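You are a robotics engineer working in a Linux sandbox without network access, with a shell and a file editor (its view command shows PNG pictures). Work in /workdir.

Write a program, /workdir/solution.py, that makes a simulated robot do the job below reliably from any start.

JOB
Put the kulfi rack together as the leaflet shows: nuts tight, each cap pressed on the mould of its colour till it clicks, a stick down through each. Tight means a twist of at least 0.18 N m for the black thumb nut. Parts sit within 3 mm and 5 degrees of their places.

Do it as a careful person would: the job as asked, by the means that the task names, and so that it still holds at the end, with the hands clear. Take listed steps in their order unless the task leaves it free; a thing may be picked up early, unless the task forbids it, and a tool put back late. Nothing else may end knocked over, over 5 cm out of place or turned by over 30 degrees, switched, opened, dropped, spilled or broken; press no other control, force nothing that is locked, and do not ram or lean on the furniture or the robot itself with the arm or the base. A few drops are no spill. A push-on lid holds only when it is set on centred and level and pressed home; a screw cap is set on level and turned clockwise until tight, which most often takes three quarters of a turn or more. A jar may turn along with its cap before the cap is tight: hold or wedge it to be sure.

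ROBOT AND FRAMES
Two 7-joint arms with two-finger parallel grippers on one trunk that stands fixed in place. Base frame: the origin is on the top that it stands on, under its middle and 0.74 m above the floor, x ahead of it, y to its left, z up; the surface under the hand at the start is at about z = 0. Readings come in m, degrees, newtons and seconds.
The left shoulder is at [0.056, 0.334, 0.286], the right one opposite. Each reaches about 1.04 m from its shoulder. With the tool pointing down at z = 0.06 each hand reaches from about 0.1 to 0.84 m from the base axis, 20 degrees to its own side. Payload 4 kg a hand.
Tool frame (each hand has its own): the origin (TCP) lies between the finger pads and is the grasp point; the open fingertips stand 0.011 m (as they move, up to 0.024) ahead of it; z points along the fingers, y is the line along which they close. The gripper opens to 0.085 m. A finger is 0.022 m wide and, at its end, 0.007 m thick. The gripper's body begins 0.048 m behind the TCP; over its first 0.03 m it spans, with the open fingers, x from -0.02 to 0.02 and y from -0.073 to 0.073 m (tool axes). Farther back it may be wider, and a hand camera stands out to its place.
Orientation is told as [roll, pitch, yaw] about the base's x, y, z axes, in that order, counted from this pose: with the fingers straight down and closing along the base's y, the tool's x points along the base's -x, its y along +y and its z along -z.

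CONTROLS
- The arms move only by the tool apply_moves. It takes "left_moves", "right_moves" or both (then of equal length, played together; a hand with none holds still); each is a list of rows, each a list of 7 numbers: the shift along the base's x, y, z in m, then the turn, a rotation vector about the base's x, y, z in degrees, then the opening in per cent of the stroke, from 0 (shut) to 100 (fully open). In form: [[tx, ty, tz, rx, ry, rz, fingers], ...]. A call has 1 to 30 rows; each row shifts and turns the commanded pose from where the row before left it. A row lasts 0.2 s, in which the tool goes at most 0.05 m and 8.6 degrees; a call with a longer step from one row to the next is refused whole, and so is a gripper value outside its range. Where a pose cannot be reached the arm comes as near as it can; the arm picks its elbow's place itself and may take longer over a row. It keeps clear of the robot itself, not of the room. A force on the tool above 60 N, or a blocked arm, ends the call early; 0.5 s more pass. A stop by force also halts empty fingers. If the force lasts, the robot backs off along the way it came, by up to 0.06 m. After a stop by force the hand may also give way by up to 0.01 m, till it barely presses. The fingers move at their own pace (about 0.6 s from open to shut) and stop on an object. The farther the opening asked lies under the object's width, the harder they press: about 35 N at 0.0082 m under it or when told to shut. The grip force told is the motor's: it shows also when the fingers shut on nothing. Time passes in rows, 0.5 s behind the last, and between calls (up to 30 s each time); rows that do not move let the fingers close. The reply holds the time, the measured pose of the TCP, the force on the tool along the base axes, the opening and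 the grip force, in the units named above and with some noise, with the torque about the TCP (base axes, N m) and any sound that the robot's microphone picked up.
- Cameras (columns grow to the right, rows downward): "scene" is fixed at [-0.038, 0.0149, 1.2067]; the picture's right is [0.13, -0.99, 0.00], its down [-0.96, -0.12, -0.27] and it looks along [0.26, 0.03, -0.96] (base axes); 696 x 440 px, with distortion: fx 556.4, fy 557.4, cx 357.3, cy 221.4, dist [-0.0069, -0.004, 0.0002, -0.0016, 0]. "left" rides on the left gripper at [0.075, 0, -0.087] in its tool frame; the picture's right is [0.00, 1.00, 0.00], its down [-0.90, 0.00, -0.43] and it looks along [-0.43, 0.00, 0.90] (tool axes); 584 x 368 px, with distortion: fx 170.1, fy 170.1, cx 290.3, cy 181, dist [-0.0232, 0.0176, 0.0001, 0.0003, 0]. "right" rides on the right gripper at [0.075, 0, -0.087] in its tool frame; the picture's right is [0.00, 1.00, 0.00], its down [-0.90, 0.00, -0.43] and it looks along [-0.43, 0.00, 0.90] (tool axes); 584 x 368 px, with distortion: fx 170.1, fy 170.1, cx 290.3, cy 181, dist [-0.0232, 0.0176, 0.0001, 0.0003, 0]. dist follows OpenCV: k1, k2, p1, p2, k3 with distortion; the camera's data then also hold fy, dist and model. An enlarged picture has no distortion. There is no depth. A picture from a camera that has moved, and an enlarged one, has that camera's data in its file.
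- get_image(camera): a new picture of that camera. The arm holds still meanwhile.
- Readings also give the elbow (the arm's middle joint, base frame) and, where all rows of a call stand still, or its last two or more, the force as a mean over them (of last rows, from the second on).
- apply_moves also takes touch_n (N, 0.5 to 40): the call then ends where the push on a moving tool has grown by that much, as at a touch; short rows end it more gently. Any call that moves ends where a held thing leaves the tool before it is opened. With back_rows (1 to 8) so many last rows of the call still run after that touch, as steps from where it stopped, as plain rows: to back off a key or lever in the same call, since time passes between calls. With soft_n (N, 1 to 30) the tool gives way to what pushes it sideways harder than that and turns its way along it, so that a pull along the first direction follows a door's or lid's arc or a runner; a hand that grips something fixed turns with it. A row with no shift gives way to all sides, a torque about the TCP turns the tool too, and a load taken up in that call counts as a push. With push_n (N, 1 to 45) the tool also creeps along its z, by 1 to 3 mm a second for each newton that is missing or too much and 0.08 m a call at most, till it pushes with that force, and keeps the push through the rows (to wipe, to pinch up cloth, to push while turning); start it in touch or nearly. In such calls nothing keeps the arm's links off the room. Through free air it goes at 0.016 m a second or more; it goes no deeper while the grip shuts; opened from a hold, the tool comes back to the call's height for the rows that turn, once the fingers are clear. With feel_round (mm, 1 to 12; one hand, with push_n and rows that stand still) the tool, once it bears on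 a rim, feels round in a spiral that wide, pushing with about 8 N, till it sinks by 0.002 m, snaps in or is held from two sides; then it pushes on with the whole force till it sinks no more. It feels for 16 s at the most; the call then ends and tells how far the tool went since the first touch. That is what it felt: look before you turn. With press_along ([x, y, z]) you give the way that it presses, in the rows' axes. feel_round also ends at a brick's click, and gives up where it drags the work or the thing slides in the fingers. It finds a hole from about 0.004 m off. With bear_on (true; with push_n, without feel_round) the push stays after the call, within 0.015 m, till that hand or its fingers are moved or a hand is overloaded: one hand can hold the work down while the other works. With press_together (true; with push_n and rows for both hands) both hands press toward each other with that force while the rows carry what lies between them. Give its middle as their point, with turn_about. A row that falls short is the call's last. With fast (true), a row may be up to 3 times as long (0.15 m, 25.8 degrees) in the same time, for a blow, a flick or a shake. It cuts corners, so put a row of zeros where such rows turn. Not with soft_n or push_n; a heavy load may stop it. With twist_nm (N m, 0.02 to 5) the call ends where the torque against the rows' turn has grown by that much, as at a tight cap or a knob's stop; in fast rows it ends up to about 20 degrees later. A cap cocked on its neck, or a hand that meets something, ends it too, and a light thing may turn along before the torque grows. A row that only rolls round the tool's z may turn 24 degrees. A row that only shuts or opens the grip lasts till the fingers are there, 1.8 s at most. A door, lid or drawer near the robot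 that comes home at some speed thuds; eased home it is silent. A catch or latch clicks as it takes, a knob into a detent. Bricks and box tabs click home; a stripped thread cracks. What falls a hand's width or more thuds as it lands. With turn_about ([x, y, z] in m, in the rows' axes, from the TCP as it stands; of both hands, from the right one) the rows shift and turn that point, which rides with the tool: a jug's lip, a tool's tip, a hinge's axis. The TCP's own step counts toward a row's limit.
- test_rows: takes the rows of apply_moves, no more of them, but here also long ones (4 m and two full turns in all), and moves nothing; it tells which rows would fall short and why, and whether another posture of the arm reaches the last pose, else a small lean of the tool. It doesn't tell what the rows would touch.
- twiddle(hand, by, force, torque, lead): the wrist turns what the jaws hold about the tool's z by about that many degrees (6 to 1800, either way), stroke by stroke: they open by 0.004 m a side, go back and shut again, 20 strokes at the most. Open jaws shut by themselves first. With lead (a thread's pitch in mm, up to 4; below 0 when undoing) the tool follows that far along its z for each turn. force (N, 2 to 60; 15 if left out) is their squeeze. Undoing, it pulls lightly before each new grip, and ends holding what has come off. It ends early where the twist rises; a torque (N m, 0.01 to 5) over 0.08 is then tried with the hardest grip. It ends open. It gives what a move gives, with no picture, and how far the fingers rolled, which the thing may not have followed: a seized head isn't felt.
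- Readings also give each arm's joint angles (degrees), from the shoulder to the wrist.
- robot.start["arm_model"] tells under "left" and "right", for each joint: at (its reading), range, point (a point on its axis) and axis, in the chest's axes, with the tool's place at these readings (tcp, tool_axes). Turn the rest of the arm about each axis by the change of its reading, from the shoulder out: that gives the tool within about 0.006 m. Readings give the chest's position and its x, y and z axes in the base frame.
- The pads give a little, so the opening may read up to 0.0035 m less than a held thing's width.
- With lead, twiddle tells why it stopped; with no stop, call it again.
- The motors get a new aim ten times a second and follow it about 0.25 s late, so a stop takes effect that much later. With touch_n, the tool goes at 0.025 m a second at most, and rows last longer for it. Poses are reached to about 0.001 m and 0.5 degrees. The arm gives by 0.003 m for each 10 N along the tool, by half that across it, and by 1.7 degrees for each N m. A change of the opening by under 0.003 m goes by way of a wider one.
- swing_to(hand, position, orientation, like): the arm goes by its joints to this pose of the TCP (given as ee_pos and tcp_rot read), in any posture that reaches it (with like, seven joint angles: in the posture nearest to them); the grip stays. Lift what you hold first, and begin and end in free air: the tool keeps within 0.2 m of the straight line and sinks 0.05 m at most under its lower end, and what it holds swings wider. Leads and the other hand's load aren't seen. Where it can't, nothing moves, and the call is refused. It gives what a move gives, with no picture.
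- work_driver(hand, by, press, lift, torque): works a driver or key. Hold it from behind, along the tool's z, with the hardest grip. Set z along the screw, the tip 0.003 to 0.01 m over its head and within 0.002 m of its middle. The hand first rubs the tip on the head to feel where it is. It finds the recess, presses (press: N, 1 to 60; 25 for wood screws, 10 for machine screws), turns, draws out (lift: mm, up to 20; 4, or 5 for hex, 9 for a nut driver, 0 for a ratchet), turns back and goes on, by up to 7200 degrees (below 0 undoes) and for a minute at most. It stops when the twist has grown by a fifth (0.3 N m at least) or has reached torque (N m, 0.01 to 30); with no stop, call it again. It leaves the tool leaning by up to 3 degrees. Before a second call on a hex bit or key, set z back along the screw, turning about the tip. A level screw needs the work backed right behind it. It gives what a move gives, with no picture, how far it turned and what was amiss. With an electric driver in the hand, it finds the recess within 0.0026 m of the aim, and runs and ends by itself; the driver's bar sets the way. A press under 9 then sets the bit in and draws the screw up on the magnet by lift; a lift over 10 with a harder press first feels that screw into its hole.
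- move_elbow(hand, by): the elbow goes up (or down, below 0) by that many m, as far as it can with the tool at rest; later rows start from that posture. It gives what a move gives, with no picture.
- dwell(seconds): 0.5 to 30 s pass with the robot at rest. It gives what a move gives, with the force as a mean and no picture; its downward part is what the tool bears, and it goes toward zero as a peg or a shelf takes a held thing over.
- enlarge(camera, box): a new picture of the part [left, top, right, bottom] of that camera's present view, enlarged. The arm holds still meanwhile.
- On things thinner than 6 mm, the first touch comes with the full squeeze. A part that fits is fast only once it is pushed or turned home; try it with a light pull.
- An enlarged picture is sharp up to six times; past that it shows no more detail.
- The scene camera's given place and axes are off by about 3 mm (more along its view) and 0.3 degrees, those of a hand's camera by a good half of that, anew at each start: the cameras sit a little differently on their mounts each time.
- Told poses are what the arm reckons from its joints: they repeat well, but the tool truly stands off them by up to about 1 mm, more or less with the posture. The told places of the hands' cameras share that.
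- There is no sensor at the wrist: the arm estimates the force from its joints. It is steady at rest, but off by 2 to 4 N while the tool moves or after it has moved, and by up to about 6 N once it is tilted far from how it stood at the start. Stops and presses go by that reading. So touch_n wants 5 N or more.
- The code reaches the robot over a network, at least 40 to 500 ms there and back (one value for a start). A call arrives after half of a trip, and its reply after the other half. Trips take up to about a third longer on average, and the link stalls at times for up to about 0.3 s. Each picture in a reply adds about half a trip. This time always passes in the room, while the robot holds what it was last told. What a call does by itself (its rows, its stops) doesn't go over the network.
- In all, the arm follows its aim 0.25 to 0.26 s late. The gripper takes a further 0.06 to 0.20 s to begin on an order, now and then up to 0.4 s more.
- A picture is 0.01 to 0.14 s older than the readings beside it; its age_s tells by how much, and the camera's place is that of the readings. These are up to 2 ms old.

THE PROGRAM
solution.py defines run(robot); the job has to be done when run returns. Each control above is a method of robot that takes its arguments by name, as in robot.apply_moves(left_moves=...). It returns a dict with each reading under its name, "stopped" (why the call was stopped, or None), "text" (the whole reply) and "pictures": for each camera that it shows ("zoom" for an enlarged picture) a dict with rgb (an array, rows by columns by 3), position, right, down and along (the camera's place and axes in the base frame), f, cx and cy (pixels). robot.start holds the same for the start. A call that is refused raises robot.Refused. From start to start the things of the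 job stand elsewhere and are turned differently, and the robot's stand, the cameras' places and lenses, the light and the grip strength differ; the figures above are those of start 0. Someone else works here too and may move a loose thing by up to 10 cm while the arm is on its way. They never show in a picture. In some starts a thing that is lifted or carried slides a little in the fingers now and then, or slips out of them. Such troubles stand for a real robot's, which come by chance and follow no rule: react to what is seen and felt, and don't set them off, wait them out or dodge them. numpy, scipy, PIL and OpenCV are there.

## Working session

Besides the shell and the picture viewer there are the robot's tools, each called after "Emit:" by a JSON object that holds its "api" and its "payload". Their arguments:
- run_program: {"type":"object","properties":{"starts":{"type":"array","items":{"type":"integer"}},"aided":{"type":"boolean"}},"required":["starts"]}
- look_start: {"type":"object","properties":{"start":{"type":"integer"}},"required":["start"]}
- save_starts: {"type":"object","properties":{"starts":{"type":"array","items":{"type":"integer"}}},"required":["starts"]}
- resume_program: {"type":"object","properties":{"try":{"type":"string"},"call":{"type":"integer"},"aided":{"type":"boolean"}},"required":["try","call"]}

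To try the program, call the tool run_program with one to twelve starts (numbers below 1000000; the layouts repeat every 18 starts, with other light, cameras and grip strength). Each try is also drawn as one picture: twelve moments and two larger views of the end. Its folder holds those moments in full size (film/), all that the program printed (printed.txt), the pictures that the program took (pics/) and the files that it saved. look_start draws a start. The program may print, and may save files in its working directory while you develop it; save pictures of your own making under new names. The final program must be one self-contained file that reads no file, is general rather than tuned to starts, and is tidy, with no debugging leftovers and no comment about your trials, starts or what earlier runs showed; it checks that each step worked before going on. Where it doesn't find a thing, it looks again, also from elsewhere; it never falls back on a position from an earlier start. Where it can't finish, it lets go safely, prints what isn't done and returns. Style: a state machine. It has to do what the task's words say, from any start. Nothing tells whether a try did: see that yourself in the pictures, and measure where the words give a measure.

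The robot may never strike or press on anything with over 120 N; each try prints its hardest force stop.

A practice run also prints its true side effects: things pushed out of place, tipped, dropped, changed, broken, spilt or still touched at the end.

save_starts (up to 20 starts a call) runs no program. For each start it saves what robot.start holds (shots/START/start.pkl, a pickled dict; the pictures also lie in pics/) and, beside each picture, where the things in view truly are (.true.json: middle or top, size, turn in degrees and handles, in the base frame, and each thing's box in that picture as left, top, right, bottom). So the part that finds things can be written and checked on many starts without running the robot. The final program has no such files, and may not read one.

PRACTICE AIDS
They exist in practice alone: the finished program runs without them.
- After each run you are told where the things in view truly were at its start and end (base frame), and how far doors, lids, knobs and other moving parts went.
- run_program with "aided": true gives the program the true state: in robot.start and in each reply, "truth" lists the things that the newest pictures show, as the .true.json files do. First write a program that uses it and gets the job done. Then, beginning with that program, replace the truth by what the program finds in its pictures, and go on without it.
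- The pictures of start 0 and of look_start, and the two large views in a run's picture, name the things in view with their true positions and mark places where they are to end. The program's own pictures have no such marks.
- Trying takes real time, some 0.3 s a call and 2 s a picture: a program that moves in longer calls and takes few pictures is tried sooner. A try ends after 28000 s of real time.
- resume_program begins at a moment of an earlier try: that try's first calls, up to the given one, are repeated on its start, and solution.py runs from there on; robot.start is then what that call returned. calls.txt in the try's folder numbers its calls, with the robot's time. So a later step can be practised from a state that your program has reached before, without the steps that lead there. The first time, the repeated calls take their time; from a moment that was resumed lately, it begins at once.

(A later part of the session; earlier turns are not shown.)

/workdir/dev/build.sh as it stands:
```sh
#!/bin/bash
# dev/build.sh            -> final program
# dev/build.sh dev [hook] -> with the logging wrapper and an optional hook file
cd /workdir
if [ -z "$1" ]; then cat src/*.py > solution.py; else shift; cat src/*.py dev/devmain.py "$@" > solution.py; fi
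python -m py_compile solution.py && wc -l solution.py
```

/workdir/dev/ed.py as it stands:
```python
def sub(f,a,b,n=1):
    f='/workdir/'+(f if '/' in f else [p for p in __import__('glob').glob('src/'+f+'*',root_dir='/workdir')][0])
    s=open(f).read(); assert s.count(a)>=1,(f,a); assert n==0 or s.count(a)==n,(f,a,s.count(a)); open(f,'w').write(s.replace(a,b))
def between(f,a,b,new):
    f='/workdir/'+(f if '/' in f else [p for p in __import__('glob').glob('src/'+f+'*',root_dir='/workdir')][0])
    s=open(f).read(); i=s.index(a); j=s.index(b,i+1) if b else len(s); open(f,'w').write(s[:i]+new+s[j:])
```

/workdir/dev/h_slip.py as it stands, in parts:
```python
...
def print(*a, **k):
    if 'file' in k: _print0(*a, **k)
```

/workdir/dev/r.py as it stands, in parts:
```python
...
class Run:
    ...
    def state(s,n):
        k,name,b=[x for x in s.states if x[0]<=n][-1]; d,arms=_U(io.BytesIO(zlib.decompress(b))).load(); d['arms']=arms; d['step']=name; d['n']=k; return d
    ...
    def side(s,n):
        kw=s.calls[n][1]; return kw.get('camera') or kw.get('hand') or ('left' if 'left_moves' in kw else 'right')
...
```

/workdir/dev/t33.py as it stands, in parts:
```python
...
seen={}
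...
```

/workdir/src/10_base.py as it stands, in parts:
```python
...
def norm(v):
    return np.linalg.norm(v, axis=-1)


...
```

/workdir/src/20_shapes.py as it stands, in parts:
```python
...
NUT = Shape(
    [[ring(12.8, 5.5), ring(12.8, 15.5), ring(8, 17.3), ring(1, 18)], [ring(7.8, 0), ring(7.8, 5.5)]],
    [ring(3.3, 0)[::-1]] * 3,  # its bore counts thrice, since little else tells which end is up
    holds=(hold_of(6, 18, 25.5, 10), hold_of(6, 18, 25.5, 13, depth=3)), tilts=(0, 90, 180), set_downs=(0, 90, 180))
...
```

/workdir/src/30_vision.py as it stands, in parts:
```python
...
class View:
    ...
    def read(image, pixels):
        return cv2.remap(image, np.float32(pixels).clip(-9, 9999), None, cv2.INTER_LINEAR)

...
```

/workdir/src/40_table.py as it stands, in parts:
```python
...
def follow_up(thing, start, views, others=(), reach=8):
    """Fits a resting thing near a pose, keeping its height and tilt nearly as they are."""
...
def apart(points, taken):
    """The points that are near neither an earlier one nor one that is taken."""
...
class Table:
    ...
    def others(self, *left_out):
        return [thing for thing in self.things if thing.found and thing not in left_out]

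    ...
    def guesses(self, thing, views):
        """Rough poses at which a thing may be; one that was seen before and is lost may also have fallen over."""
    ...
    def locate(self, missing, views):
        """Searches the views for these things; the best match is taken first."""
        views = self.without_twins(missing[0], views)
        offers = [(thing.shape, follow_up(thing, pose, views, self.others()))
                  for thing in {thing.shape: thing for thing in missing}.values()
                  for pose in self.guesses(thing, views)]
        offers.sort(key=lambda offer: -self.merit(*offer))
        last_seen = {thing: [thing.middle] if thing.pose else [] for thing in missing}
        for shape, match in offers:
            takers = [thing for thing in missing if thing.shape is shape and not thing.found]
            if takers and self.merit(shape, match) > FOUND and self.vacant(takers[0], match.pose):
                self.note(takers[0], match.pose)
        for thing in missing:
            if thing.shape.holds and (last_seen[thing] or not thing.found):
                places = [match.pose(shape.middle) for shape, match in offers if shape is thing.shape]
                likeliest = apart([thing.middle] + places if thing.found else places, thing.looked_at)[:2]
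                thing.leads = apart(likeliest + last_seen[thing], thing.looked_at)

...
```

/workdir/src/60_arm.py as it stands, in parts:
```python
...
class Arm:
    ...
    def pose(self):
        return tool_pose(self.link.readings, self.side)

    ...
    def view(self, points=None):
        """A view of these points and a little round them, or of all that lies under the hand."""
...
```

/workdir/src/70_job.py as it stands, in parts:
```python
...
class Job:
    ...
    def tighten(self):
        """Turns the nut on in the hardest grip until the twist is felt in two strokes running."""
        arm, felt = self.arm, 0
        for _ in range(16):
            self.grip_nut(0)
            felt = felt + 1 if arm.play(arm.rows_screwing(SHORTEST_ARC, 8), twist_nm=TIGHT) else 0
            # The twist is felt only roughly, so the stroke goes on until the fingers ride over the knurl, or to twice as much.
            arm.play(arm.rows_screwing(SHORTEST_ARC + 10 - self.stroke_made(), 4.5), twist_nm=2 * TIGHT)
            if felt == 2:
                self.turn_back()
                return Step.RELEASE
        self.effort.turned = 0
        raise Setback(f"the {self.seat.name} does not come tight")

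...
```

```bash
cd /workdir && python - <<'E'
exec(open('dev/ed.py').read())
sub('40',"""        offers = [(thing.shape, follow_up(thing, pose, views, self.others()))
""","""        # A nut's shadow is as dark as the nut, and can draw a guess well aside.
        offers = [(thing.shape, follow_up(thing, pose, views, self.others(), 18 if thing.shape is NUT else 8))
""")
sub('40',"""                likeliest = apart([thing.middle] + places if thing.found else places, thing.looked_at)[:2]
""","""                twins = [twin.middle for twin in missing if twin.found and twin.shape is thing.shape and twin is not thing]
                likeliest = apart([thing.middle] * thing.found + apart(places, twins), thing.looked_at)[:2]
""")
sub('70',"""            # The twist is felt only roughly, so the stroke goes on until the fingers ride over the knurl, or to twice as much.
""","""            # The twist is felt only roughly, so the stroke goes on to twice as much, or until the fingers slip.
""")
E
awk 'length>125{print FILENAME": "FNR": "length}' src/*.py
cat > dev/t43.py <<'E'
# whole first survey, redone: t43.py part(0/1); compares with the recorded result
exec(open('/workdir/dev/t33.py').read().split("for start,b in sorted")[0])
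for start,b in sorted(seen.items())[int(sys.argv[1])::2]:
    try:
        R=Run(b); k=[x[0] for x in R.states if x[1]=='choose'][0]; k0=[x[0] for x in R.states if x[1]=='survey'][0]; R.state(k)
    except Exception as e: continue
    ns=[n for n in R.pic if k0<n<=k and np.ptp(np.reshape(R.calls[n][1]['box'],(2,2))[:,0])>300]
    V=[R.view(n,R.state(k)['arms'][R.side(n)]['eye_offset']) for n in ns]
    tb=R.state(k)['table']; old=[t.middle for t in tb.groups[-1] if t.found]
    for t in tb.groups[-1]: t.found=False; t.pose=None; t.leads=[]
    G=list(tb.guesses(t,V)); ms=[follow_up(t,p,V,tb.others(),18) for p in G]
    tb.locate(tb.groups[-1],V); new=[t.middle for t in tb.groups[-1] if t.found]
    bad=max((m for m in ms if all(norm(m.pose(NUT.middle)-c)>.025 for c in new)),key=lambda m:m.support)
    print(start,start%18,len(old),len(new),[f'{min(norm(c-o) for o in old)*1e3:.0f}' for c in new],[f'{follow_up(t,t.pose,V,tb.others(t)).support*100:.0f}' for t in tb.groups[-1] if t.found],'bad',f'{bad.support*100:.0f}',(bad.pose.p*1e3).round(),flush=True)
E
(OMP_NUM_THREADS=1 python dev/t43.py 0 > /tmp/a0.txt 2>&1 &  OMP_NUM_THREADS=1 python dev/t43.py 1 > /tmp/a1.txt 2>&1; wait); cat /tmp/a0.txt /tmp/a1.txt | sort -k2,2n -k1,1n
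```

```text
0 0 2 2 ['1', '1'] ['77', '75'] bad 32 [ 524. -673.   -0.]
18 0 2 2 ['1', '0'] ['78', '71'] bad 30 [ 524. -677.   -0.]
54 0 2 2 ['0', '0'] ['80', '72'] bad 34 [ 267. -763.   -0.]
1 1 2 2 ['1', '1'] ['77', '70'] bad 32 [-7. -4.  0.]
19 1 2 2 ['1', '1'] ['83', '76'] bad 31 [-7. -2.  0.]
55 1 2 2 ['0', '0'] ['80', '74'] bad 32 [-6. -0.  0.]
20 2 2 2 ['1', '1'] ['82', '62'] bad 35 [ 268. -740.    0.]
56 2 2 2 ['0', '1'] ['73', '50'] bad 25 [ 281. -693.    0.]
21 3 2 2 ['0', '0'] ['82', '76'] bad 25 [ 268. -426.    0.]
39 3 2 2 ['0', '0'] ['81', '77'] bad 31 [-6. -1.  0.]
57 3 2 2 ['0', '0'] ['67', '67'] bad 29 [-6. -3.  0.]
4 4 2 2 ['1', '0'] ['78', '68'] bad 29 [ 279. -754.    0.]
22 4 2 2 ['1', '0'] ['78', '68'] bad 26 [ 281. -748.   -0.]
40 4 2 2 ['1', '0'] ['80', '71'] bad 21 [ 420. -737.   -0.]
58 4 2 2 ['0', '0'] ['80', '69'] bad 25 [ 431. -753.   -0.]
5 5 2 2 ['0', '0'] ['72', '71'] bad 35 [ 262. -763.   -0.]
23 5 2 2 ['0', '0'] ['71', '69'] bad 36 [ 265. -765.   -0.]
6 6 2 2 ['0', '0'] ['61', '55'] bad 35 [ 214. -739.    0.]
24 6 2 2 ['0', '0'] ['65', '59'] bad 34 [ 217. -734.    0.]
42 6 2 2 ['0', '0'] ['67', '58'] bad 32 [ 210. -735.    0.]
60 6 2 2 ['0', '0'] ['66', '56'] bad 31 [ 216. -737.   -0.]
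25 7 2 2 ['1', '1'] ['74', '71'] bad 25 [ 326. -753.    0.]
61 7 2 2 ['0', '0'] ['76', '74'] bad 32 [419. 315.   4.]
26 8 2 2 ['1', '0'] ['81', '65'] bad 32 [-3. -2.  0.]
44 8 2 2 ['1', '0'] ['77', '57'] bad 30 [ 328. -752.    0.]
62 8 2 2 ['1', '0'] ['78', '57'] bad 32 [-8.  2.  0.]
9 9 2 2 ['1', '0'] ['80', '58'] bad 30 [-6.  1.  0.]
45 9 2 2 ['0', '0'] ['80', '60'] bad 34 [254. 155.   4.]
63 9 2 2 ['0', '0'] ['79', '58'] bad 35 [254. 154.   4.]
28 10 2 2 ['1', '0'] ['80', '70'] bad 27 [ 325. -758.    0.]
64 10 2 2 ['0', '0'] ['80', '65'] bad 39 [421.  53.   0.]
11 11 1 2 ['275', '0'] ['68', '50'] bad 37 [ 212. -791.    0.]
29 11 2 2 ['0', '0'] ['69', '52'] bad 38 [ 215. -792.    0.]
47 11 2 2 ['276', '1'] ['67', '48'] bad 38 [ 213. -786.    0.]
65 11 1 2 ['275', '0'] ['62', '48'] bad 34 [ 216. -790.    0.]
12 12 2 2 ['1', '0'] ['78', '75'] bad 35 [ 263. -765.   -0.]
30 12 2 2 ['0', '0'] ['77', '77'] bad 32 [ 522. -675.    0.]
48 12 2 2 ['0', '0'] ['79', '76'] bad 34 [-7. -2.  0.]
66 12 2 2 ['0', '0'] ['83', '81'] bad 34 [ 521. -676.    0.]
31 13 2 2 ['0', '1'] ['80', '80'] bad 30 [-6.  3.  0.]
49 13 2 2 ['1', '0'] ['82', '80'] bad 34 [-6. -1.  0.]
67 13 2 2 ['0', '1'] ['82', '81'] bad 32 [-8.  3.  0.]
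32 14 2 2 ['1', '1'] ['77', '77'] bad 28 [ 325. -757.    0.]
50 14 2 2 ['0', '0'] ['81', '80'] bad 30 [-6.  5.  0.]
68 14 2 2 ['0', '0'] ['81', '80'] bad 27 [ 327. -754.    0.]
15 15 2 2 ['1', '1'] ['72', '68'] bad 35 [ 265. -739.    0.]
33 15 2 2 ['0', '0'] ['79', '73'] bad 32 [-6. -2.  0.]
69 15 2 2 ['0', '0'] ['75', '68'] bad 33 [ 264. -740.    0.]
16 16 2 2 ['1', '1'] ['77', '72'] bad 29 [422.  56.   4.]
34 16 2 2 ['1', '1'] ['80', '76'] bad 32 [422.  55.   4.]
52 16 2 2 ['1', '1'] ['81', '76'] bad 33 [422.  56.   4.]
70 16 2 2 ['1', '0'] ['81', '67'] bad 34 [421.  57.   4.]
17 17 2 2 ['1', '0'] ['80', '69'] bad 30 [-6. -2.  0.]
35 17 2 2 ['0', '1'] ['74', '56'] bad 32 [-7. -0.  0.]
53 17 2 2 ['0', '0'] ['72', '60'] bad 32 [ 278. -800.    0.]
71 17 2 2 ['0', '0'] ['77', '67'] bad 30 [-5. -7.  0.]
```

```bash
cd /workdir && dev/build.sh dev && OMP_NUM_THREADS=1 python dev/smoke.py 8 | tail -5
```

```text
2059 solution.py
The kulfi rack is put together.
t 360.5999999999881 calls 480 cpu 32
```

Emit:
{"api": "run_program", "payload": {"starts": [72,73,74,75,76,77,78,79,80,81,82,83]}}

```text
start 72: the program ran to its end; ended at 949 s after 548 calls; force stops 0; side effects: none; picture: runs/040_start72/film.png
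truly, at the start (base frame, m): kulfi rack base middle [0.194, -0.028, 0.031], turned -66.0 degrees; holed guide middle [0.275, -0.35, 0.022], turned -90.0 degrees; pink kulfi mould middle [0.378, 0.309, 0.039], turned 41.0 degrees; bamboo stick middle [0.349, -0.24, 0.069], turned -90.0 degrees; green kulfi mould middle [0.491, 0.211, 0.035], turned -60.0 degrees; bamboo stick middle [0.349, -0.28, 0.069], turned -90.0 degrees; orange kulfi mould middle [0.32, 0.174, 0.039], turned -134.0 degrees; bamboo stick middle [0.353, -0.32, 0.069], turned -90.0 degrees; blue kulfi mould middle [0.509, 0.343, 0.035], turned 102.0 degrees; bamboo stick middle [0.349, -0.359, 0.069], turned -90.0 degrees; black thumb nut middle [0.491, -0.551, 0.009], turned 94.0 degrees; black thumb nut middle [0.161, -0.285, 0.009], turned -124.0 degrees; pink mould cap middle [0.196, 0.457, 0.012], turned 95.0 degrees; green mould cap middle [0.351, 0.036, 0.012], turned -75.0 degrees; orange mould cap middle [0.16, 0.162, 0.012], turned -177.0 degrees; blue mould cap middle [0.146, 0.271, 0.012], turned 78.0 degrees
truly, at the end (base frame, m): kulfi rack base middle [0.193, -0.025, 0.031], turned -67.0 degrees; holed guide middle [0.193, -0.026, 0.051], turned -67.0 degrees; pink kulfi mould middle [0.159, 0.054, 0.043], turned -11.0 degrees; bamboo stick middle [0.159, 0.054, 0.077], turned -82.0 degrees; green kulfi mould middle [0.181, 0.001, 0.043], turned -106.0 degrees; bamboo stick middle [0.181, 0.0, 0.077], turned -81.0 degrees; orange kulfi mould middle [0.204, -0.053, 0.043], turned -167.0 degrees; bamboo stick middle [0.204, -0.052, 0.077], turned -85.0 degrees; blue kulfi mould middle [0.226, -0.106, 0.043], turned 54.0 degrees; bamboo stick middle [0.226, -0.106, 0.077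], turned -35.0 degrees; black thumb nut middle [0.242, -0.14, 0.062], turned -156.0 degrees; black thumb nut middle [0.144, 0.09, 0.062], turned -53.0 degrees; pink mould cap middle [0.159, 0.054, 0.082], turned -3.0 degrees; green mould cap middle [0.181, 0.001, 0.082], turned -65.0 degrees; orange mould cap middle [0.204, -0.053, 0.082], turned -179.0 degrees; blue mould cap middle [0.226, -0.106, 0.082], turned 154.0 degrees
The kulfi rack is put together.
t 949.4 calls 548 cpu 81

start 73: the program ran to its end; ended at 864 s after 546 calls; force stops 0; side effects: none; picture: runs/040_start73/film.png
truly, at the start (base frame, m): kulfi rack base middle [0.387, 0.063, 0.031], turned 92.0 degrees; holed guide middle [0.267, -0.255, 0.022], turned -90.0 degrees; pink kulfi mould middle [0.317, 0.47, 0.039], turned -119.0 degrees; bamboo stick middle [0.342, -0.145, 0.069], turned -90.0 degrees; green kulfi mould middle [0.143, 0.389, 0.035], turned 10.0 degrees; bamboo stick middle [0.342, -0.185, 0.069], turned -90.0 degrees; orange kulfi mould middle [0.282, 0.199, 0.035], turned -111.0 degrees; bamboo stick middle [0.345, -0.226, 0.069], turned -90.0 degrees; blue kulfi mould middle [0.171, 0.304, 0.035], turned 13.0 degrees; bamboo stick middle [0.341, -0.265, 0.069], turned -90.0 degrees; black thumb nut middle [0.393, -0.258, 0.013], turned 92.0 degrees; black thumb nut middle [0.501, -0.286, 0.009], turned 9.0 degrees; pink mould cap middle [0.186, 0.211, 0.012], turned 94.0 degrees; green mould cap middle [0.178, 0.532, 0.012], turned -45.0 degrees; orange mould cap middle [0.558, 0.509, 0.012], turned 19.0 degrees; blue mould cap middle [0.236, 0.084, 0.012], turned 125.0 degrees
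truly, at the end (base frame, m): kulfi rack base middle [0.387, 0.062, 0.031], turned 90.0 degrees; holed guide middle [0.387, 0.061, 0.051], turned -90.0 degrees; pink kulfi mould middle [0.386, 0.148, 0.043], turned 157.0 degrees; bamboo stick middle [0.386, 0.148, 0.077], turned -72.0 degrees; bamboo stick middle [0.386, 0.089, 0.077], turned -91.0 degrees; orange kulfi mould middle [0.387, 0.032, 0.043], turned -123.0 degrees; bamboo stick middle [0.387, 0.032, 0.077], turned -88.0 degrees; bamboo stick middle [0.387, -0.026, 0.077], turned -63.0 degrees; black thumb nut middle [0.387, 0.187, 0.062], turned -146.0 degrees; black thumb nut middle [0.387, -0.063, 0.062], turned 67.0 degrees; pink mould cap middle [0.386, 0.148, 0.082], turned 81.0 degrees; green mould cap middle [0.387, 0.089, 0.082], turned -115.0 degrees; orange mould cap middle [0.387, 0.032, 0.082], turned -36.0 degrees; blue mould cap middle [0.387, -0.026, 0.082], turned 124.0 degrees; folded yellow t-shirt middle [0.184, -0.659, 0.03], turned -89.0 degrees; folded yellow t-shirt middle [0.187, -0.655, 0.01], turned -91.0 degrees
The kulfi rack is put together.
t 864.4 calls 546 cpu 89

start 74: the program ran to its end; ended at 879 s after 541 calls; force stops 0; side effects: none; picture: runs/040_start74/film.png
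truly, at the start (base frame, m): kulfi rack base middle [0.303, -0.084, 0.031], turned -93.0 degrees; holed guide middle [0.215, -0.399, 0.022], turned -95.0 degrees; pink kulfi mould middle [0.351, 0.238, 0.039], turned 32.0 degrees; bamboo stick middle [0.298, -0.295, 0.069], turned -95.0 degrees; green kulfi mould middle [0.462, 0.182, 0.035], turned -173.0 degrees; bamboo stick middle [0.295, -0.335, 0.069], turned -95.0 degrees; orange kulfi mould middle [0.201, -0.022, 0.035], turned -121.0 degrees; bamboo stick middle [0.295, -0.376, 0.069], turned -95.0 degrees; blue kulfi mould middle [0.113, 0.131, 0.035], turned 171.0 degrees; bamboo stick middle [0.288, -0.415, 0.069], turned -95.0 degrees; black thumb nut middle [0.294, -0.526, 0.013], turned 28.0 degrees; black thumb nut middle [0.457, -0.492, 0.009], turned -179.0 degrees; pink mould cap middle [0.072, 0.224, 0.012], turned 21.0 degrees; green mould cap middle [0.237, 0.195, 0.016], turned -149.0 degrees; orange mould cap middle [0.24, 0.421, 0.012], turned -57.0 degrees; blue mould cap middle [0.55, 0.268, 0.012], turned -37.0 degrees
truly, at the end (base frame, m): kulfi rack base middle [0.3, -0.083, 0.031], turned -93.0 degrees; holed guide middle [0.3, -0.083, 0.051], turned -93.0 degrees; pink kulfi mould middle [0.304, 0.003, 0.043], turned 4.0 degrees; bamboo stick middle [0.304, 0.003, 0.077], turned -92.0 degrees; green kulfi mould middle [0.301, -0.054, 0.043], turned -161.0 degrees; bamboo stick middle [0.301, -0.054, 0.077], turned -93.0 degrees; bamboo stick middle [0.298, -0.113, 0.077], turned -104.0 degrees; bamboo stick middle [0.296, -0.17, 0.077], turned -61.0 degrees; black thumb nut middle [0.307, 0.041, 0.062], turned -152.0 degrees; black thumb nut middle [0.293, -0.208, 0.062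], turned -65.0 degrees; pink mould cap middle [0.304, 0.003, 0.082], turned 116.0 degrees; green mould cap middle [0.301, -0.054, 0.082], turned -148.0 degrees; orange mould cap middle [0.298, -0.112, 0.082], turned -41.0 degrees; blue mould cap middle [0.295, -0.17, 0.082], turned -58.0 degrees; folded yellow t-shirt middle [0.134, -0.809, 0.03], turned -89.0 degrees; folded yellow t-shirt middle [0.137, -0.805, 0.01], turned -91.0 degrees
[150s #64] reach: the first nut is not where it was expected
The kulfi rack is put together.
t 879.2 calls 541 cpu 85

start 75: the program ran to its end; ended at 856 s after 541 calls; force stops 0; side effects: none; picture: runs/040_start75/film.png
truly, at the start (base frame, m): kulfi rack base middle [0.328, 0.217, 0.031], turned -77.0 degrees; holed guide middle [0.225, -0.1, 0.022], turned -90.0 degrees; pink kulfi mould middle [0.12, 0.431, 0.035], turned -75.0 degrees; bamboo stick middle [0.299, 0.01, 0.069], turned -90.0 degrees; green kulfi mould middle [0.453, 0.534, 0.035], turned 56.0 degrees; bamboo stick middle [0.299, -0.03, 0.069], turned -90.0 degrees; orange kulfi mould middle [0.162, 0.242, 0.035], turned -113.0 degrees; bamboo stick middle [0.3, -0.07, 0.069], turned -90.0 degrees; blue kulfi mould middle [0.207, 0.53, 0.039], turned -84.0 degrees; bamboo stick middle [0.299, -0.11, 0.069], turned -90.0 degrees; black thumb nut middle [0.452, -0.095, 0.009], turned 18.0 degrees; black thumb nut middle [0.426, -0.246, 0.009], turned -161.0 degrees; pink mould cap middle [0.443, 0.739, 0.012], turned 147.0 degrees; green mould cap middle [0.196, 0.35, 0.012], turned -15.0 degrees; orange mould cap middle [0.325, 0.488, 0.016], turned -122.0 degrees; blue mould cap middle [0.072, 0.636, 0.012], turned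 127.0 degrees
truly, at the end (base frame, m): kulfi rack base middle [0.329, 0.217, 0.031], turned -78.0 degrees; holed guide middle [0.329, 0.218, 0.051], turned -78.0 degrees; pink kulfi mould middle [0.311, 0.303, 0.043], turned -73.0 degrees; bamboo stick middle [0.311, 0.303, 0.077], turned -48.0 degrees; green kulfi mould middle [0.323, 0.247, 0.043], turned 107.0 degrees; bamboo stick middle [0.323, 0.246, 0.077], turned -66.0 degrees; orange kulfi mould middle [0.334, 0.19, 0.043], turned -46.0 degrees; bamboo stick middle [0.335, 0.189, 0.077], turned -62.0 degrees; blue kulfi mould middle [0.346, 0.133, 0.043], turned -174.0 degrees; bamboo stick middle [0.347, 0.133, 0.077], turned -77.0 degrees; black thumb nut middle [0.302, 0.339, 0.062], turned 114.0 degrees; black thumb nut middle [0.356, 0.095, 0.062], turned -102.0 degrees; pink mould cap middle [0.311, 0.303, 0.082], turned 109.0 degrees; green mould cap middle [0.323, 0.247, 0.082], turned -15.0 degrees; orange mould cap middle [0.334, 0.19, 0.082], turned -178.0 degrees; blue mould cap middle [0.347, 0.133, 0.082], turned 24.0 degrees
The kulfi rack is put together.
t 855.9 calls 541 cpu 81

start 76: the program ran to its end; ended at 1400 s after 729 calls; force stops 0; side effects: none; picture: runs/040_start76/film.png
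truly, at the start (base frame, m): kulfi rack base middle [0.149, -0.125, 0.031], turned -91.0 degrees; holed guide middle [0.231, -0.441, 0.022], turned -92.0 degrees; pink kulfi mould middle [0.172, 0.168, 0.035], turned 34.0 degrees; bamboo stick middle [0.31, -0.334, 0.069], turned -92.0 degrees; green kulfi mould middle [0.252, 0.166, 0.039], turned 105.0 degrees; bamboo stick middle [0.308, -0.374, 0.069], turned -92.0 degrees; orange kulfi mould middle [0.444, 0.18, 0.035], turned -33.0 degrees; bamboo stick middle [0.31, -0.415, 0.069], turned -92.0 degrees; blue kulfi mould middle [0.239, 0.245, 0.039], turned -17.0 degrees; bamboo stick middle [0.305, -0.454, 0.069], turned -92.0 degrees; black thumb nut middle [0.326, -0.555, 0.013], turned -58.0 degrees; black thumb nut middle [0.304, -0.643, 0.009], turned -140.0 degrees; pink mould cap middle [0.417, 0.321, 0.012], turned 77.0 degrees; green mould cap middle [0.321, -0.144, 0.012], turned 155.0 degrees; orange mould cap middle [0.233, 0.402, 0.012], turned 37.0 degrees; blue mould cap middle [0.248, 0.005, 0.012], turned -7.0 degrees
truly, at the end (base frame, m): kulfi rack base middle [0.148, -0.128, 0.031], turned -90.0 degrees; holed guide middle [0.147, -0.129, 0.051], turned 90.0 degrees; pink kulfi mould middle [0.147, -0.042, 0.043], turned 40.0 degrees; bamboo stick middle [0.147, -0.042, 0.077], turned -83.0 degrees; green kulfi mould middle [0.147, -0.1, 0.043], turned 70.0 degrees; bamboo stick middle [0.147, -0.1, 0.077], turned -71.0 degrees; orange kulfi mould middle [0.147, -0.158, 0.043], turned -78.0 degrees; bamboo stick middle [0.147, -0.158, 0.077], turned -92.0 degrees; blue kulfi mould middle [0.147, -0.216, 0.043], turned 54.0 degrees; bamboo stick middle [0.148, -0.215, 0.077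], turned -66.0 degrees; black thumb nut middle [0.148, -0.003, 0.062], turned 101.0 degrees; black thumb nut middle [0.147, -0.253, 0.062], turned 29.0 degrees; pink mould cap middle [0.147, -0.042, 0.082], turned 3.0 degrees; green mould cap middle [0.147, -0.1, 0.082], turned 145.0 degrees; orange mould cap middle [0.147, -0.158, 0.082], turned 31.0 degrees; blue mould cap middle [0.147, -0.216, 0.082], turned -7.0 degrees
[391s #167] carry: the left arm was stopped: stopped in row 8 (left hand): the held thing left the tool; the commanded pose is now the measured one
The kulfi rack is put together.
t 1399.9 calls 729 cpu 232

start 77: the program ran to its end; ended at 975 s after 552 calls; force stops 0; side effects: none; picture: runs/040_start77/film.png
truly, at the start (base frame, m): kulfi rack base middle [0.313, 0.079, 0.031], turned -180.0 degrees; holed guide middle [0.275, -0.357, 0.022], turned -86.0 degrees; pink kulfi mould middle [0.496, 0.239, 0.035], turned 57.0 degrees; bamboo stick middle [0.341, -0.241, 0.069], turned -86.0 degrees; green kulfi mould middle [0.127, 0.195, 0.035], turned -125.0 degrees; bamboo stick middle [0.344, -0.281, 0.069], turned -86.0 degrees; orange kulfi mould middle [0.399, -0.072, 0.035], turned 126.0 degrees; bamboo stick middle [0.348, -0.321, 0.069], turned -86.0 degrees; blue kulfi mould middle [0.5, 0.341, 0.035], turned -101.0 degrees; bamboo stick middle [0.35, -0.361, 0.069], turned -86.0 degrees; black thumb nut middle [0.265, -0.163, 0.009], turned 165.0 degrees; black thumb nut middle [0.409, -0.363, 0.013], turned 28.0 degrees; pink mould cap middle [0.339, 0.386, 0.016], turned 144.0 degrees; green mould cap middle [0.166, 0.356, 0.012], turned -130.0 degrees; orange mould cap middle [0.353, 0.51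, 0.012], turned 67.0 degrees; blue mould cap middle [0.199, -0.048, 0.012], turned -52.0 degrees
truly, at the end (base frame, m): kulfi rack base middle [0.31, 0.081, 0.031], turned 178.0 degrees; holed guide middle [0.31, 0.08, 0.051], turned -2.0 degrees; pink kulfi mould middle [0.397, 0.077, 0.043], turned 41.0 degrees; bamboo stick middle [0.397, 0.077, 0.077], turned -86.0 degrees; green kulfi mould middle [0.339, 0.079, 0.043], turned -156.0 degrees; bamboo stick middle [0.339, 0.079, 0.077], turned -88.0 degrees; orange kulfi mould middle [0.281, 0.081, 0.043], turned 143.0 degrees; bamboo stick middle [0.281, 0.081, 0.077], turned -76.0 degrees; blue kulfi mould middle [0.223, 0.083, 0.043], turned -117.0 degrees; bamboo stick middle [0.223, 0.083, 0.077], turned -10.0 degrees; black thumb nut middle [0.435, 0.077, 0.062], turned -163.0 degrees; black thumb nut middle [0.185, 0.084, 0.062], turned -162.0 degrees; pink mould cap middle [0.397, 0.077, 0.082], turned 99.0 degrees; green mould cap middle [0.339, 0.079, 0.082], turned -131.0 degrees; orange mould cap middle [0.281, 0.081, 0.082], turned 9.0 degrees; blue mould cap middle [0.223, 0.083, 0.082], turned -48.0 degrees
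[566s #268] reach: the orange mould is not where it was expected
The kulfi rack is put together.
t 974.7 calls 552 cpu 95

start 78: the program ran to its end; ended at 997 s after 576 calls; force stops 0; side effects: none; picture: runs/040_start78/film.png
truly, at the start (base frame, m): kulfi rack base middle [0.276, -0.076, 0.031], turned -87.0 degrees; holed guide middle [0.173, -0.391, 0.022], turned -93.0 degrees; pink kulfi mould middle [-0.002, 0.185, 0.035], turned -106.0 degrees; bamboo stick middle [0.252, -0.284, 0.069], turned -93.0 degrees; green kulfi mould middle [0.218, 0.113, 0.039], turned 86.0 degrees; bamboo stick middle [0.25, -0.324, 0.069], turned -93.0 degrees; orange kulfi mould middle [0.216, 0.293, 0.039], turned 155.0 degrees; bamboo stick middle [0.252, -0.365, 0.069], turned -93.0 degrees; blue kulfi mould middle [0.177, -0.136, 0.035], turned -99.0 degrees; bamboo stick middle [0.246, -0.404, 0.069], turned -93.0 degrees; black thumb nut middle [0.314, -0.387, 0.013], turned -62.0 degrees; black thumb nut middle [0.299, -0.323, 0.013], turned -80.0 degrees; pink mould cap middle [0.292, 0.453, 0.012], turned 61.0 degrees; green mould cap middle [0.368, 0.238, 0.012], turned -88.0 degrees; orange mould cap middle [0.092, 0.075, 0.012], turned -13.0 degrees; blue mould cap middle [0.185, 0.209, 0.016], turned 37.0 degrees
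truly, at the end (base frame, m): kulfi rack base middle [0.277, -0.079, 0.031], turned -88.0 degrees; holed guide middle [0.277, -0.079, 0.051], turned 93.0 degrees; pink kulfi mould middle [0.274, 0.008, 0.043], turned -38.0 degrees; bamboo stick middle [0.274, 0.008, 0.077], turned -88.0 degrees; green kulfi mould middle [0.275, -0.05, 0.043], turned 83.0 degrees; bamboo stick middle [0.275, -0.05, 0.077], turned -87.0 degrees; orange kulfi mould middle [0.279, -0.108, 0.043], turned 138.0 degrees; bamboo stick middle [0.279, -0.107, 0.077], turned -70.0 degrees; bamboo stick middle [0.281, -0.166, 0.077], turned -61.0 degrees; black thumb nut middle [0.283, -0.203, 0.062], turned -13.0 degrees; black thumb nut middle [0.272, 0.046, 0.062], turned -49.0 degrees; pink mould cap middle [0.274, 0.008, 0.082], turned -8.0 degrees; green mould cap middle [0.275, -0.05, 0.082], turned -123.0 degrees; orange mould cap middle [0.279, -0.108, 0.082], turned -53.0 degrees; blue mould cap middle [0.281, -0.166, 0.082], turned 11.0 degrees; folded yellow t-shirt middle [0.083, -0.809, 0.03], turned -89.0 degrees
The kulfi rack is put together.
t 997.2 calls 576 cpu 95

start 79: the program ran to its end; ended at 929 s after 548 calls; force stops 0; side effects: none; picture: runs/040_start79/film.png
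truly, at the start (base frame, m): kulfi rack base middle [0.374, -0.128, 0.031], turned -75.0 degrees; holed guide middle [0.275, -0.45, 0.022], turned -90.0 degrees; pink kulfi mould middle [0.281, 0.121, 0.039], turned 9.0 degrees; bamboo stick middle [0.349, -0.34, 0.069], turned -90.0 degrees; green kulfi mould middle [0.11, 0.146, 0.035], turned 27.0 degrees; bamboo stick middle [0.349, -0.38, 0.069], turned -90.0 degrees; orange kulfi mould middle [0.415, 0.288, 0.039], turned 141.0 degrees; bamboo stick middle [0.353, -0.42, 0.069], turned -90.0 degrees; blue kulfi mould middle [0.248, -0.016, 0.035], turned -42.0 degrees; bamboo stick middle [0.349, -0.459, 0.069], turned -90.0 degrees; black thumb nut middle [0.194, -0.361, 0.009], turned -173.0 degrees; black thumb nut middle [0.556, -0.464, 0.009], turned 118.0 degrees; pink mould cap middle [0.292, 0.22, 0.016], turned -90.0 degrees; green mould cap middle [0.417, 0.398, 0.012], turned -105.0 degrees; orange mould cap middle [0.292, 0.29, 0.016], turned -90.0 degrees; blue mould cap middle [0.215, 0.345, 0.012], turned -29.0 degrees
truly, at the end (base frame, m): kulfi rack base middle [0.37, -0.125, 0.031], turned -75.0 degrees; holed guide middle [0.37, -0.124, 0.051], turned -75.0 degrees; pink kulfi mould middle [0.348, -0.04, 0.043], turned 7.0 degrees; bamboo stick middle [0.348, -0.04, 0.077], turned -92.0 degrees; green kulfi mould middle [0.362, -0.097, 0.043], turned 14.0 degrees; bamboo stick middle [0.362, -0.097, 0.077], turned -4.0 degrees; orange kulfi mould middle [0.377, -0.153, 0.043], turned 92.0 degrees; bamboo stick middle [0.378, -0.153, 0.077], turned -101.0 degrees; blue kulfi mould middle [0.392, -0.208, 0.043], turned -33.0 degrees; bamboo stick middle [0.392, -0.208, 0.077],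 turned -58.0 degrees; black thumb nut middle [0.339, -0.004, 0.062], turned 165.0 degrees; black thumb nut middle [0.402, -0.246, 0.062], turned 61.0 degrees; pink mould cap middle [0.348, -0.04, 0.082], turned -103.0 degrees; green mould cap middle [0.362, -0.097, 0.082], turned -158.0 degrees; orange mould cap middle [0.377, -0.153, 0.082], turned -129.0 degrees; blue mould cap middle [0.392, -0.208, 0.082], turned -75.0 degrees
The kulfi rack is put together.
t 928.9 calls 548 cpu 83

start 80: the program ran to its end; ended at 927 s after 533 calls; force stops 0; side effects: none; picture: runs/040_start80/film.png
truly, at the start (base frame, m): kulfi rack base middle [0.359, -0.12, 0.031], turned -91.0 degrees; holed guide middle [0.272, -0.46, 0.022], turned -87.0 degrees; pink kulfi mould middle [0.456, 0.274, 0.035], turned 119.0 degrees; bamboo stick middle [0.341, -0.346, 0.069], turned -87.0 degrees; green kulfi mould middle [0.413, 0.086, 0.039], turned 31.0 degrees; bamboo stick middle [0.345, -0.386, 0.069], turned -87.0 degrees; orange kulfi mould middle [0.241, -0.107, 0.035], turned 67.0 degrees; bamboo stick middle [0.348, -0.427, 0.069], turned -87.0 degrees; blue kulfi mould middle [0.47, 0.19, 0.035], turned -15.0 degrees; bamboo stick middle [0.35, -0.467, 0.069], turned -87.0 degrees; black thumb nut middle [0.572, -0.523, 0.009], turned -95.0 degrees; black thumb nut middle [0.422, -0.522, 0.013], turned -154.0 degrees; pink mould cap middle [0.292, 0.22, 0.016], turned -90.0 degrees; green mould cap middle [0.295, 0.129, 0.016], turned 113.0 degrees; orange mould cap middle [0.196, 0.38, 0.012], turned 169.0 degrees; blue mould cap middle [0.107, 0.216, 0.012], turned 38.0 degrees
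truly, at the end (base frame, m): kulfi rack base middle [0.36, -0.115, 0.031], turned -91.0 degrees; holed guide middle [0.36, -0.114, 0.051], turned -91.0 degrees; pink kulfi mould middle [0.362, -0.027, 0.043], turned 85.0 degrees; bamboo stick middle [0.362, -0.027, 0.077], turned -96.0 degrees; green kulfi mould middle [0.361, -0.086, 0.043], turned 7.0 degrees; bamboo stick middle [0.361, -0.086, 0.077], turned -100.0 degrees; bamboo stick middle [0.359, -0.143, 0.077], turned -7.0 degrees; blue kulfi mould middle [0.358, -0.201, 0.043], turned -50.0 degrees; bamboo stick middle [0.358, -0.201, 0.077], turned -55.0 degrees; black thumb nut middle [0.357, -0.24, 0.062], turned -27.0 degrees; black thumb nut middle [0.363, 0.01, 0.062], turned -52.0 degrees; pink mould cap middle [0.362, -0.027, 0.082], turned -98.0 degrees; green mould cap middle [0.361, -0.086, 0.082], turned 106.0 degrees; orange mould cap middle [0.359, -0.143, 0.082], turned 131.0 degrees; blue mould cap middle [0.358, -0.201, 0.082], turned 78.0 degrees; folded yellow t-shirt middle [0.184, -0.859, 0.03], turned -89.0 degrees
The kulfi rack is put together.
t 926.5 calls 533 cpu 72

start 81: the program ran to its end; ended at 1074 s after 559 calls; force stops 0; side effects: none; picture: runs/040_start81/film.png
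truly, at the start (base frame, m): kulfi rack base middle [0.35, -0.041, 0.031], turned -89.0 degrees; holed guide middle [0.275, -0.35, 0.022], turned -90.0 degrees; bamboo stick middle [0.349, -0.24, 0.069], turned -90.0 degrees; green kulfi mould middle [0.168, 0.411, 0.035], turned 17.0 degrees; bamboo stick middle [0.349, -0.28, 0.069], turned -90.0 degrees; orange kulfi mould middle [0.163, 0.172, 0.035], turned -33.0 degrees; bamboo stick middle [0.353, -0.321, 0.069], turned -90.0 degrees; blue kulfi mould middle [0.419, 0.339, 0.039], turned -108.0 degrees; bamboo stick middle [0.349, -0.36, 0.069], turned -90.0 degrees; black thumb nut middle [0.489, -0.353, 0.009], turned -132.0 degrees; black thumb nut middle [0.421, -0.251, 0.013], turned -7.0 degrees; pink mould cap middle [0.238, 0.067, 0.012], turned 48.0 degrees; green mould cap middle [0.124, 0.247, 0.012], turned -89.0 degrees; orange mould cap middle [0.277, 0.186, 0.016], turned -173.0 degrees; blue mould cap middle [0.197, -0.076, 0.012], turned 46.0 degrees; leaflet middle [0.596, -0.094, 0.133], turned -93.0 degrees
truly, at the end (base frame, m): kulfi rack base middle [0.349, -0.041, 0.031], turned -90.0 degrees; holed guide middle [0.349, -0.042, 0.051], turned -90.0 degrees; pink kulfi mould middle [0.349, 0.045, 0.043], turned -97.0 degrees; bamboo stick middle [0.35, 0.045, 0.077], turned -92.0 degrees; green kulfi mould middle [0.349, -0.014, 0.043], turned 24.0 degrees; bamboo stick middle [0.349, -0.013, 0.077], turned -88.0 degrees; bamboo stick middle [0.349, -0.071, 0.077], turned -97.0 degrees; blue kulfi mould middle [0.35, -0.129, 0.043], turned -154.0 degrees; bamboo stick middle [0.35, -0.129, 0.077], turned -70.0 degrees; black thumb nut middle [0.349, -0.166, 0.062], turned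 -17.0 degrees; black thumb nut middle [0.349, 0.084, 0.062], turned 55.0 degrees; pink mould cap middle [0.349, 0.045, 0.082], turned 49.0 degrees; green mould cap middle [0.349, -0.014, 0.082], turned -8.0 degrees; orange mould cap middle [0.349, -0.071, 0.082], turned 172.0 degrees; blue mould cap middle [0.35, -0.129, 0.082], turned 28.0 degrees; folded yellow t-shirt middle [0.184, -0.759, 0.03], turned -89.0 degrees
The kulfi rack is put together.
t 1074.2 calls 559 cpu 105

start 82: the program ran to its end; ended at 992 s after 533 calls; force stops 0; side effects: none; picture: runs/040_start82/film.png
truly, at the start (base frame, m): kulfi rack base middle [0.394, -0.136, 0.031], turned -96.0 degrees; holed guide middle [0.275, -0.45, 0.022], turned -90.0 degrees; pink kulfi mould middle [0.222, -0.039, 0.035], turned -38.0 degrees; bamboo stick middle [0.349, -0.339, 0.069], turned -90.0 degrees; green kulfi mould middle [0.386, 0.058, 0.039], turned -134.0 degrees; bamboo stick middle [0.349, -0.38, 0.069], turned -90.0 degrees; orange kulfi mould middle [0.459, 0.314, 0.035], turned -7.0 degrees; bamboo stick middle [0.35, -0.42, 0.069], turned -90.0 degrees; blue kulfi mould middle [0.491, 0.197, 0.035], turned -163.0 degrees; bamboo stick middle [0.349, -0.46, 0.069], turned -90.0 degrees; black thumb nut middle [0.396, -0.415, 0.013], turned -137.0 degrees; black thumb nut middle [0.505, -0.434, 0.009], turned 176.0 degrees; pink mould cap middle [0.317, 0.152, 0.016], turned 107.0 degrees; green mould cap middle [0.25, -0.229, 0.012], turned 85.0 degrees; orange mould cap middle [0.077, 0.101, 0.012], turned -42.0 degrees; blue mould cap middle [0.156, 0.299, 0.012], turned -154.0 degrees
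truly, at the end (base frame, m): kulfi rack base middle [0.392, -0.14, 0.031], turned -97.0 degrees; holed guide middle [0.391, -0.141, 0.051], turned -97.0 degrees; pink kulfi mould middle [0.401, -0.054, 0.043], turned -56.0 degrees; bamboo stick middle [0.401, -0.054, 0.077], turned -98.0 degrees; green kulfi mould middle [0.395, -0.112, 0.043], turned -134.0 degrees; bamboo stick middle [0.395, -0.111, 0.077], turned -105.0 degrees; orange kulfi mould middle [0.388, -0.17, 0.043], turned -67.0 degrees; bamboo stick middle [0.388, -0.169, 0.077], turned -105.0 degrees; blue kulfi mould middle [0.382, -0.227, 0.043], turned 165.0 degrees; bamboo stick middle [0.382, -0.226, 0.077], turned -64.0 degrees; black thumb nut middle [0.407, -0.016, 0.062], turned -55.0 degrees; black thumb nut middle [0.377, -0.264, 0.062], turned -120.0 degrees; pink mould cap middle [0.401, -0.054, 0.082], turned 106.0 degrees; green mould cap middle [0.395, -0.112, 0.082], turned 88.0 degrees; orange mould cap middle [0.388, -0.17, 0.082], turned -123.0 degrees; blue mould cap middle [0.382, -0.227, 0.082], turned -98.0 degrees
The kulfi rack is put together.
t 991.4 calls 533 cpu 82

start 83: the program ran to its end; ended at 1016 s after 579 calls; force stops 0; side effects: none; picture: runs/040_start83/film.png
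truly, at the start (base frame, m): kulfi rack base middle [0.284, -0.136, 0.031], turned -93.0 degrees; holed guide middle [0.182, -0.453, 0.022], turned -89.0 degrees; pink kulfi mould middle [0.104, -0.114, 0.035], turned -114.0 degrees; bamboo stick middle [0.255, -0.342, 0.069], turned -89.0 degrees; green kulfi mould middle [0.358, 0.167, 0.035], turned -5.0 degrees; bamboo stick middle [0.255, -0.381, 0.069], turned -89.0 degrees; orange kulfi mould middle [0.04, 0.143, 0.035], turned -122.0 degrees; bamboo stick middle [0.259, -0.423, 0.069], turned -89.0 degrees; blue kulfi mould middle [0.382, 0.311, 0.035], turned -135.0 degrees; bamboo stick middle [0.256, -0.462, 0.069], turned -89.0 degrees; black thumb nut middle [0.304, -0.368, 0.013], turned 112.0 degrees; black thumb nut middle [0.032, -0.402, 0.009], turned -169.0 degrees; pink mould cap middle [0.183, 0.182, 0.016], turned 92.0 degrees; green mould cap middle [0.164, 0.401, 0.012], turned -92.0 degrees; orange mould cap middle [0.192, 0.29, 0.016], turned -90.0 degrees; blue mould cap middle [0.216, 0.103, 0.016], turned 31.0 degrees
truly, at the end (base frame, m): kulfi rack base middle [0.282, -0.136, 0.031], turned -93.0 degrees; holed guide middle [0.282, -0.136, 0.051], turned 87.0 degrees; pink kulfi mould middle [0.286, -0.049, 0.043], turned -110.0 degrees; bamboo stick middle [0.287, -0.048, 0.077], turned -79.0 degrees; green kulfi mould middle [0.283, -0.107, 0.043], turned -38.0 degrees; bamboo stick middle [0.283, -0.107, 0.077], turned -70.0 degrees; bamboo stick middle [0.28, -0.165, 0.077], turned -108.0 degrees; blue kulfi mould middle [0.276, -0.223, 0.043], turned 170.0 degrees; bamboo stick middle [0.277, -0.223, 0.077], turned -56.0 degrees; black thumb nut middle [0.289, -0.011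, 0.062], turned -149.0 degrees; black thumb nut middle [0.275, -0.261, 0.062], turned 103.0 degrees; pink mould cap middle [0.286, -0.049, 0.082], turned 76.0 degrees; green mould cap middle [0.283, -0.107, 0.082], turned -55.0 degrees; orange mould cap middle [0.281, -0.165, 0.082], turned -128.0 degrees; blue mould cap middle [0.276, -0.223, 0.082], turned 7.0 degrees; folded yellow t-shirt middle [0.084, -0.859, 0.03], turned -89.0 degrees
The kulfi rack is put together.
t 1016.2 calls 579 cpu 106
```

```bash
cd /workdir; cat dev/t39.py; python dev/t39.py '040*' | tail -30; grep -il crack runs/040*/log.txt
```

```text
exec(open('/workdir/dev/r.py').read())
for d in sorted(glob.glob('/workdir/runs/'+sys.argv[1])):
    try: R=Run(os.path.basename(d)); R.state(50)
    except Exception: continue
    out=[]
    for (k,name,_),(k2,_,_) in zip(R.states,R.states[1:]):
        if name!='tighten' or len(out)>1: continue
        s=''; base=None
        for n in range(k+1,k2+1):
            nm,kw,r=R.calls[n]; h=R.side(n)
            if 'twist_nm' in kw:
                s+=f" {wrap(R.tool(n-1).yaw-R.tool(n).yaw):.0f}{'*' if r['stopped'] else ''}:{r[h+'_ft_torque'][2]-R.calls[k2][2][h+'_ft_torque'][2]:.2f}"; g=r[h+'_gripper_force']
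        out.append(f'g{g:.0f}'+s)
    print(os.path.basename(d)[9:],' | '.join(out))
72 g32 6*:-0.29 11*:-0.05 4*:-0.30 10*:-0.24 | g32 2*:-0.17 23*:0.00 5*:0.03 26*:0.09
73 g36 5*:-0.15 64:0.32 8*:-0.19 4*:-0.30 | g36 3*:-0.19 23*:-0.17 0*:-0.18 2*:-0.21
74 g20 27*:-0.08 43:-0.04 14*:-0.07 55:0.14 | g20 60:0.13 9:0.28 3*:0.17 66:0.13 36*:0.06 34:0.29
75 g42 6*:-0.22 2*:-0.26 1*:-0.05 3*:-0.12 | g42 1*:-0.22 1*:-0.19 2*:-0.10 1*:-0.27
76 g37 4*:-0.30 8*:-0.06 6*:-0.08 5*:-0.24 | g37 5*:-0.17 6*:-0.21 12*:-0.25 4*:0.05
77 g22 6*:-0.12 4*:-0.06 10*:-0.03 60:0.18 | g22 26*:-0.11 43:0.17 4*:-0.04 65:0.12
78 g38 6*:-0.19 21*:-0.15 1*:-0.01 1*:-0.19 | g38 3*:-0.23 5*:-0.27 7*:-0.30 4*:-0.33
79 g26 2*:-0.03 59*:0.03 1*:0.11 1*:0.12 | g26 5*:-0.10 11*:0.11 5*:-0.10 43*:-0.05
80 g37 7*:-0.16 8*:-0.21 1*:-0.10 9*:0.04 | g37 3*:0.14 53*:-0.11 2*:0.07 2*:-0.07
81 g26 2*:-0.23 67:0.12 26*:-0.18 43:0.12 | g26 3*:-0.14 67:0.18 3*:-0.33 35*:-0.08
82 g44 8*:-0.08 1*:-0.14 9*:-0.17 1*:-0.10 | g44 2*:-0.20 13*:-0.36 1*:-0.24 14*:-0.09
83 g25 28*:-0.04 41:0.41 1*:-0.04 68:0.23 | g25 7*:-0.13 62:0.23 60:-0.03 9:0.24 10*:-0.14 58:0.26 12*:-0.06 57:0.08
```

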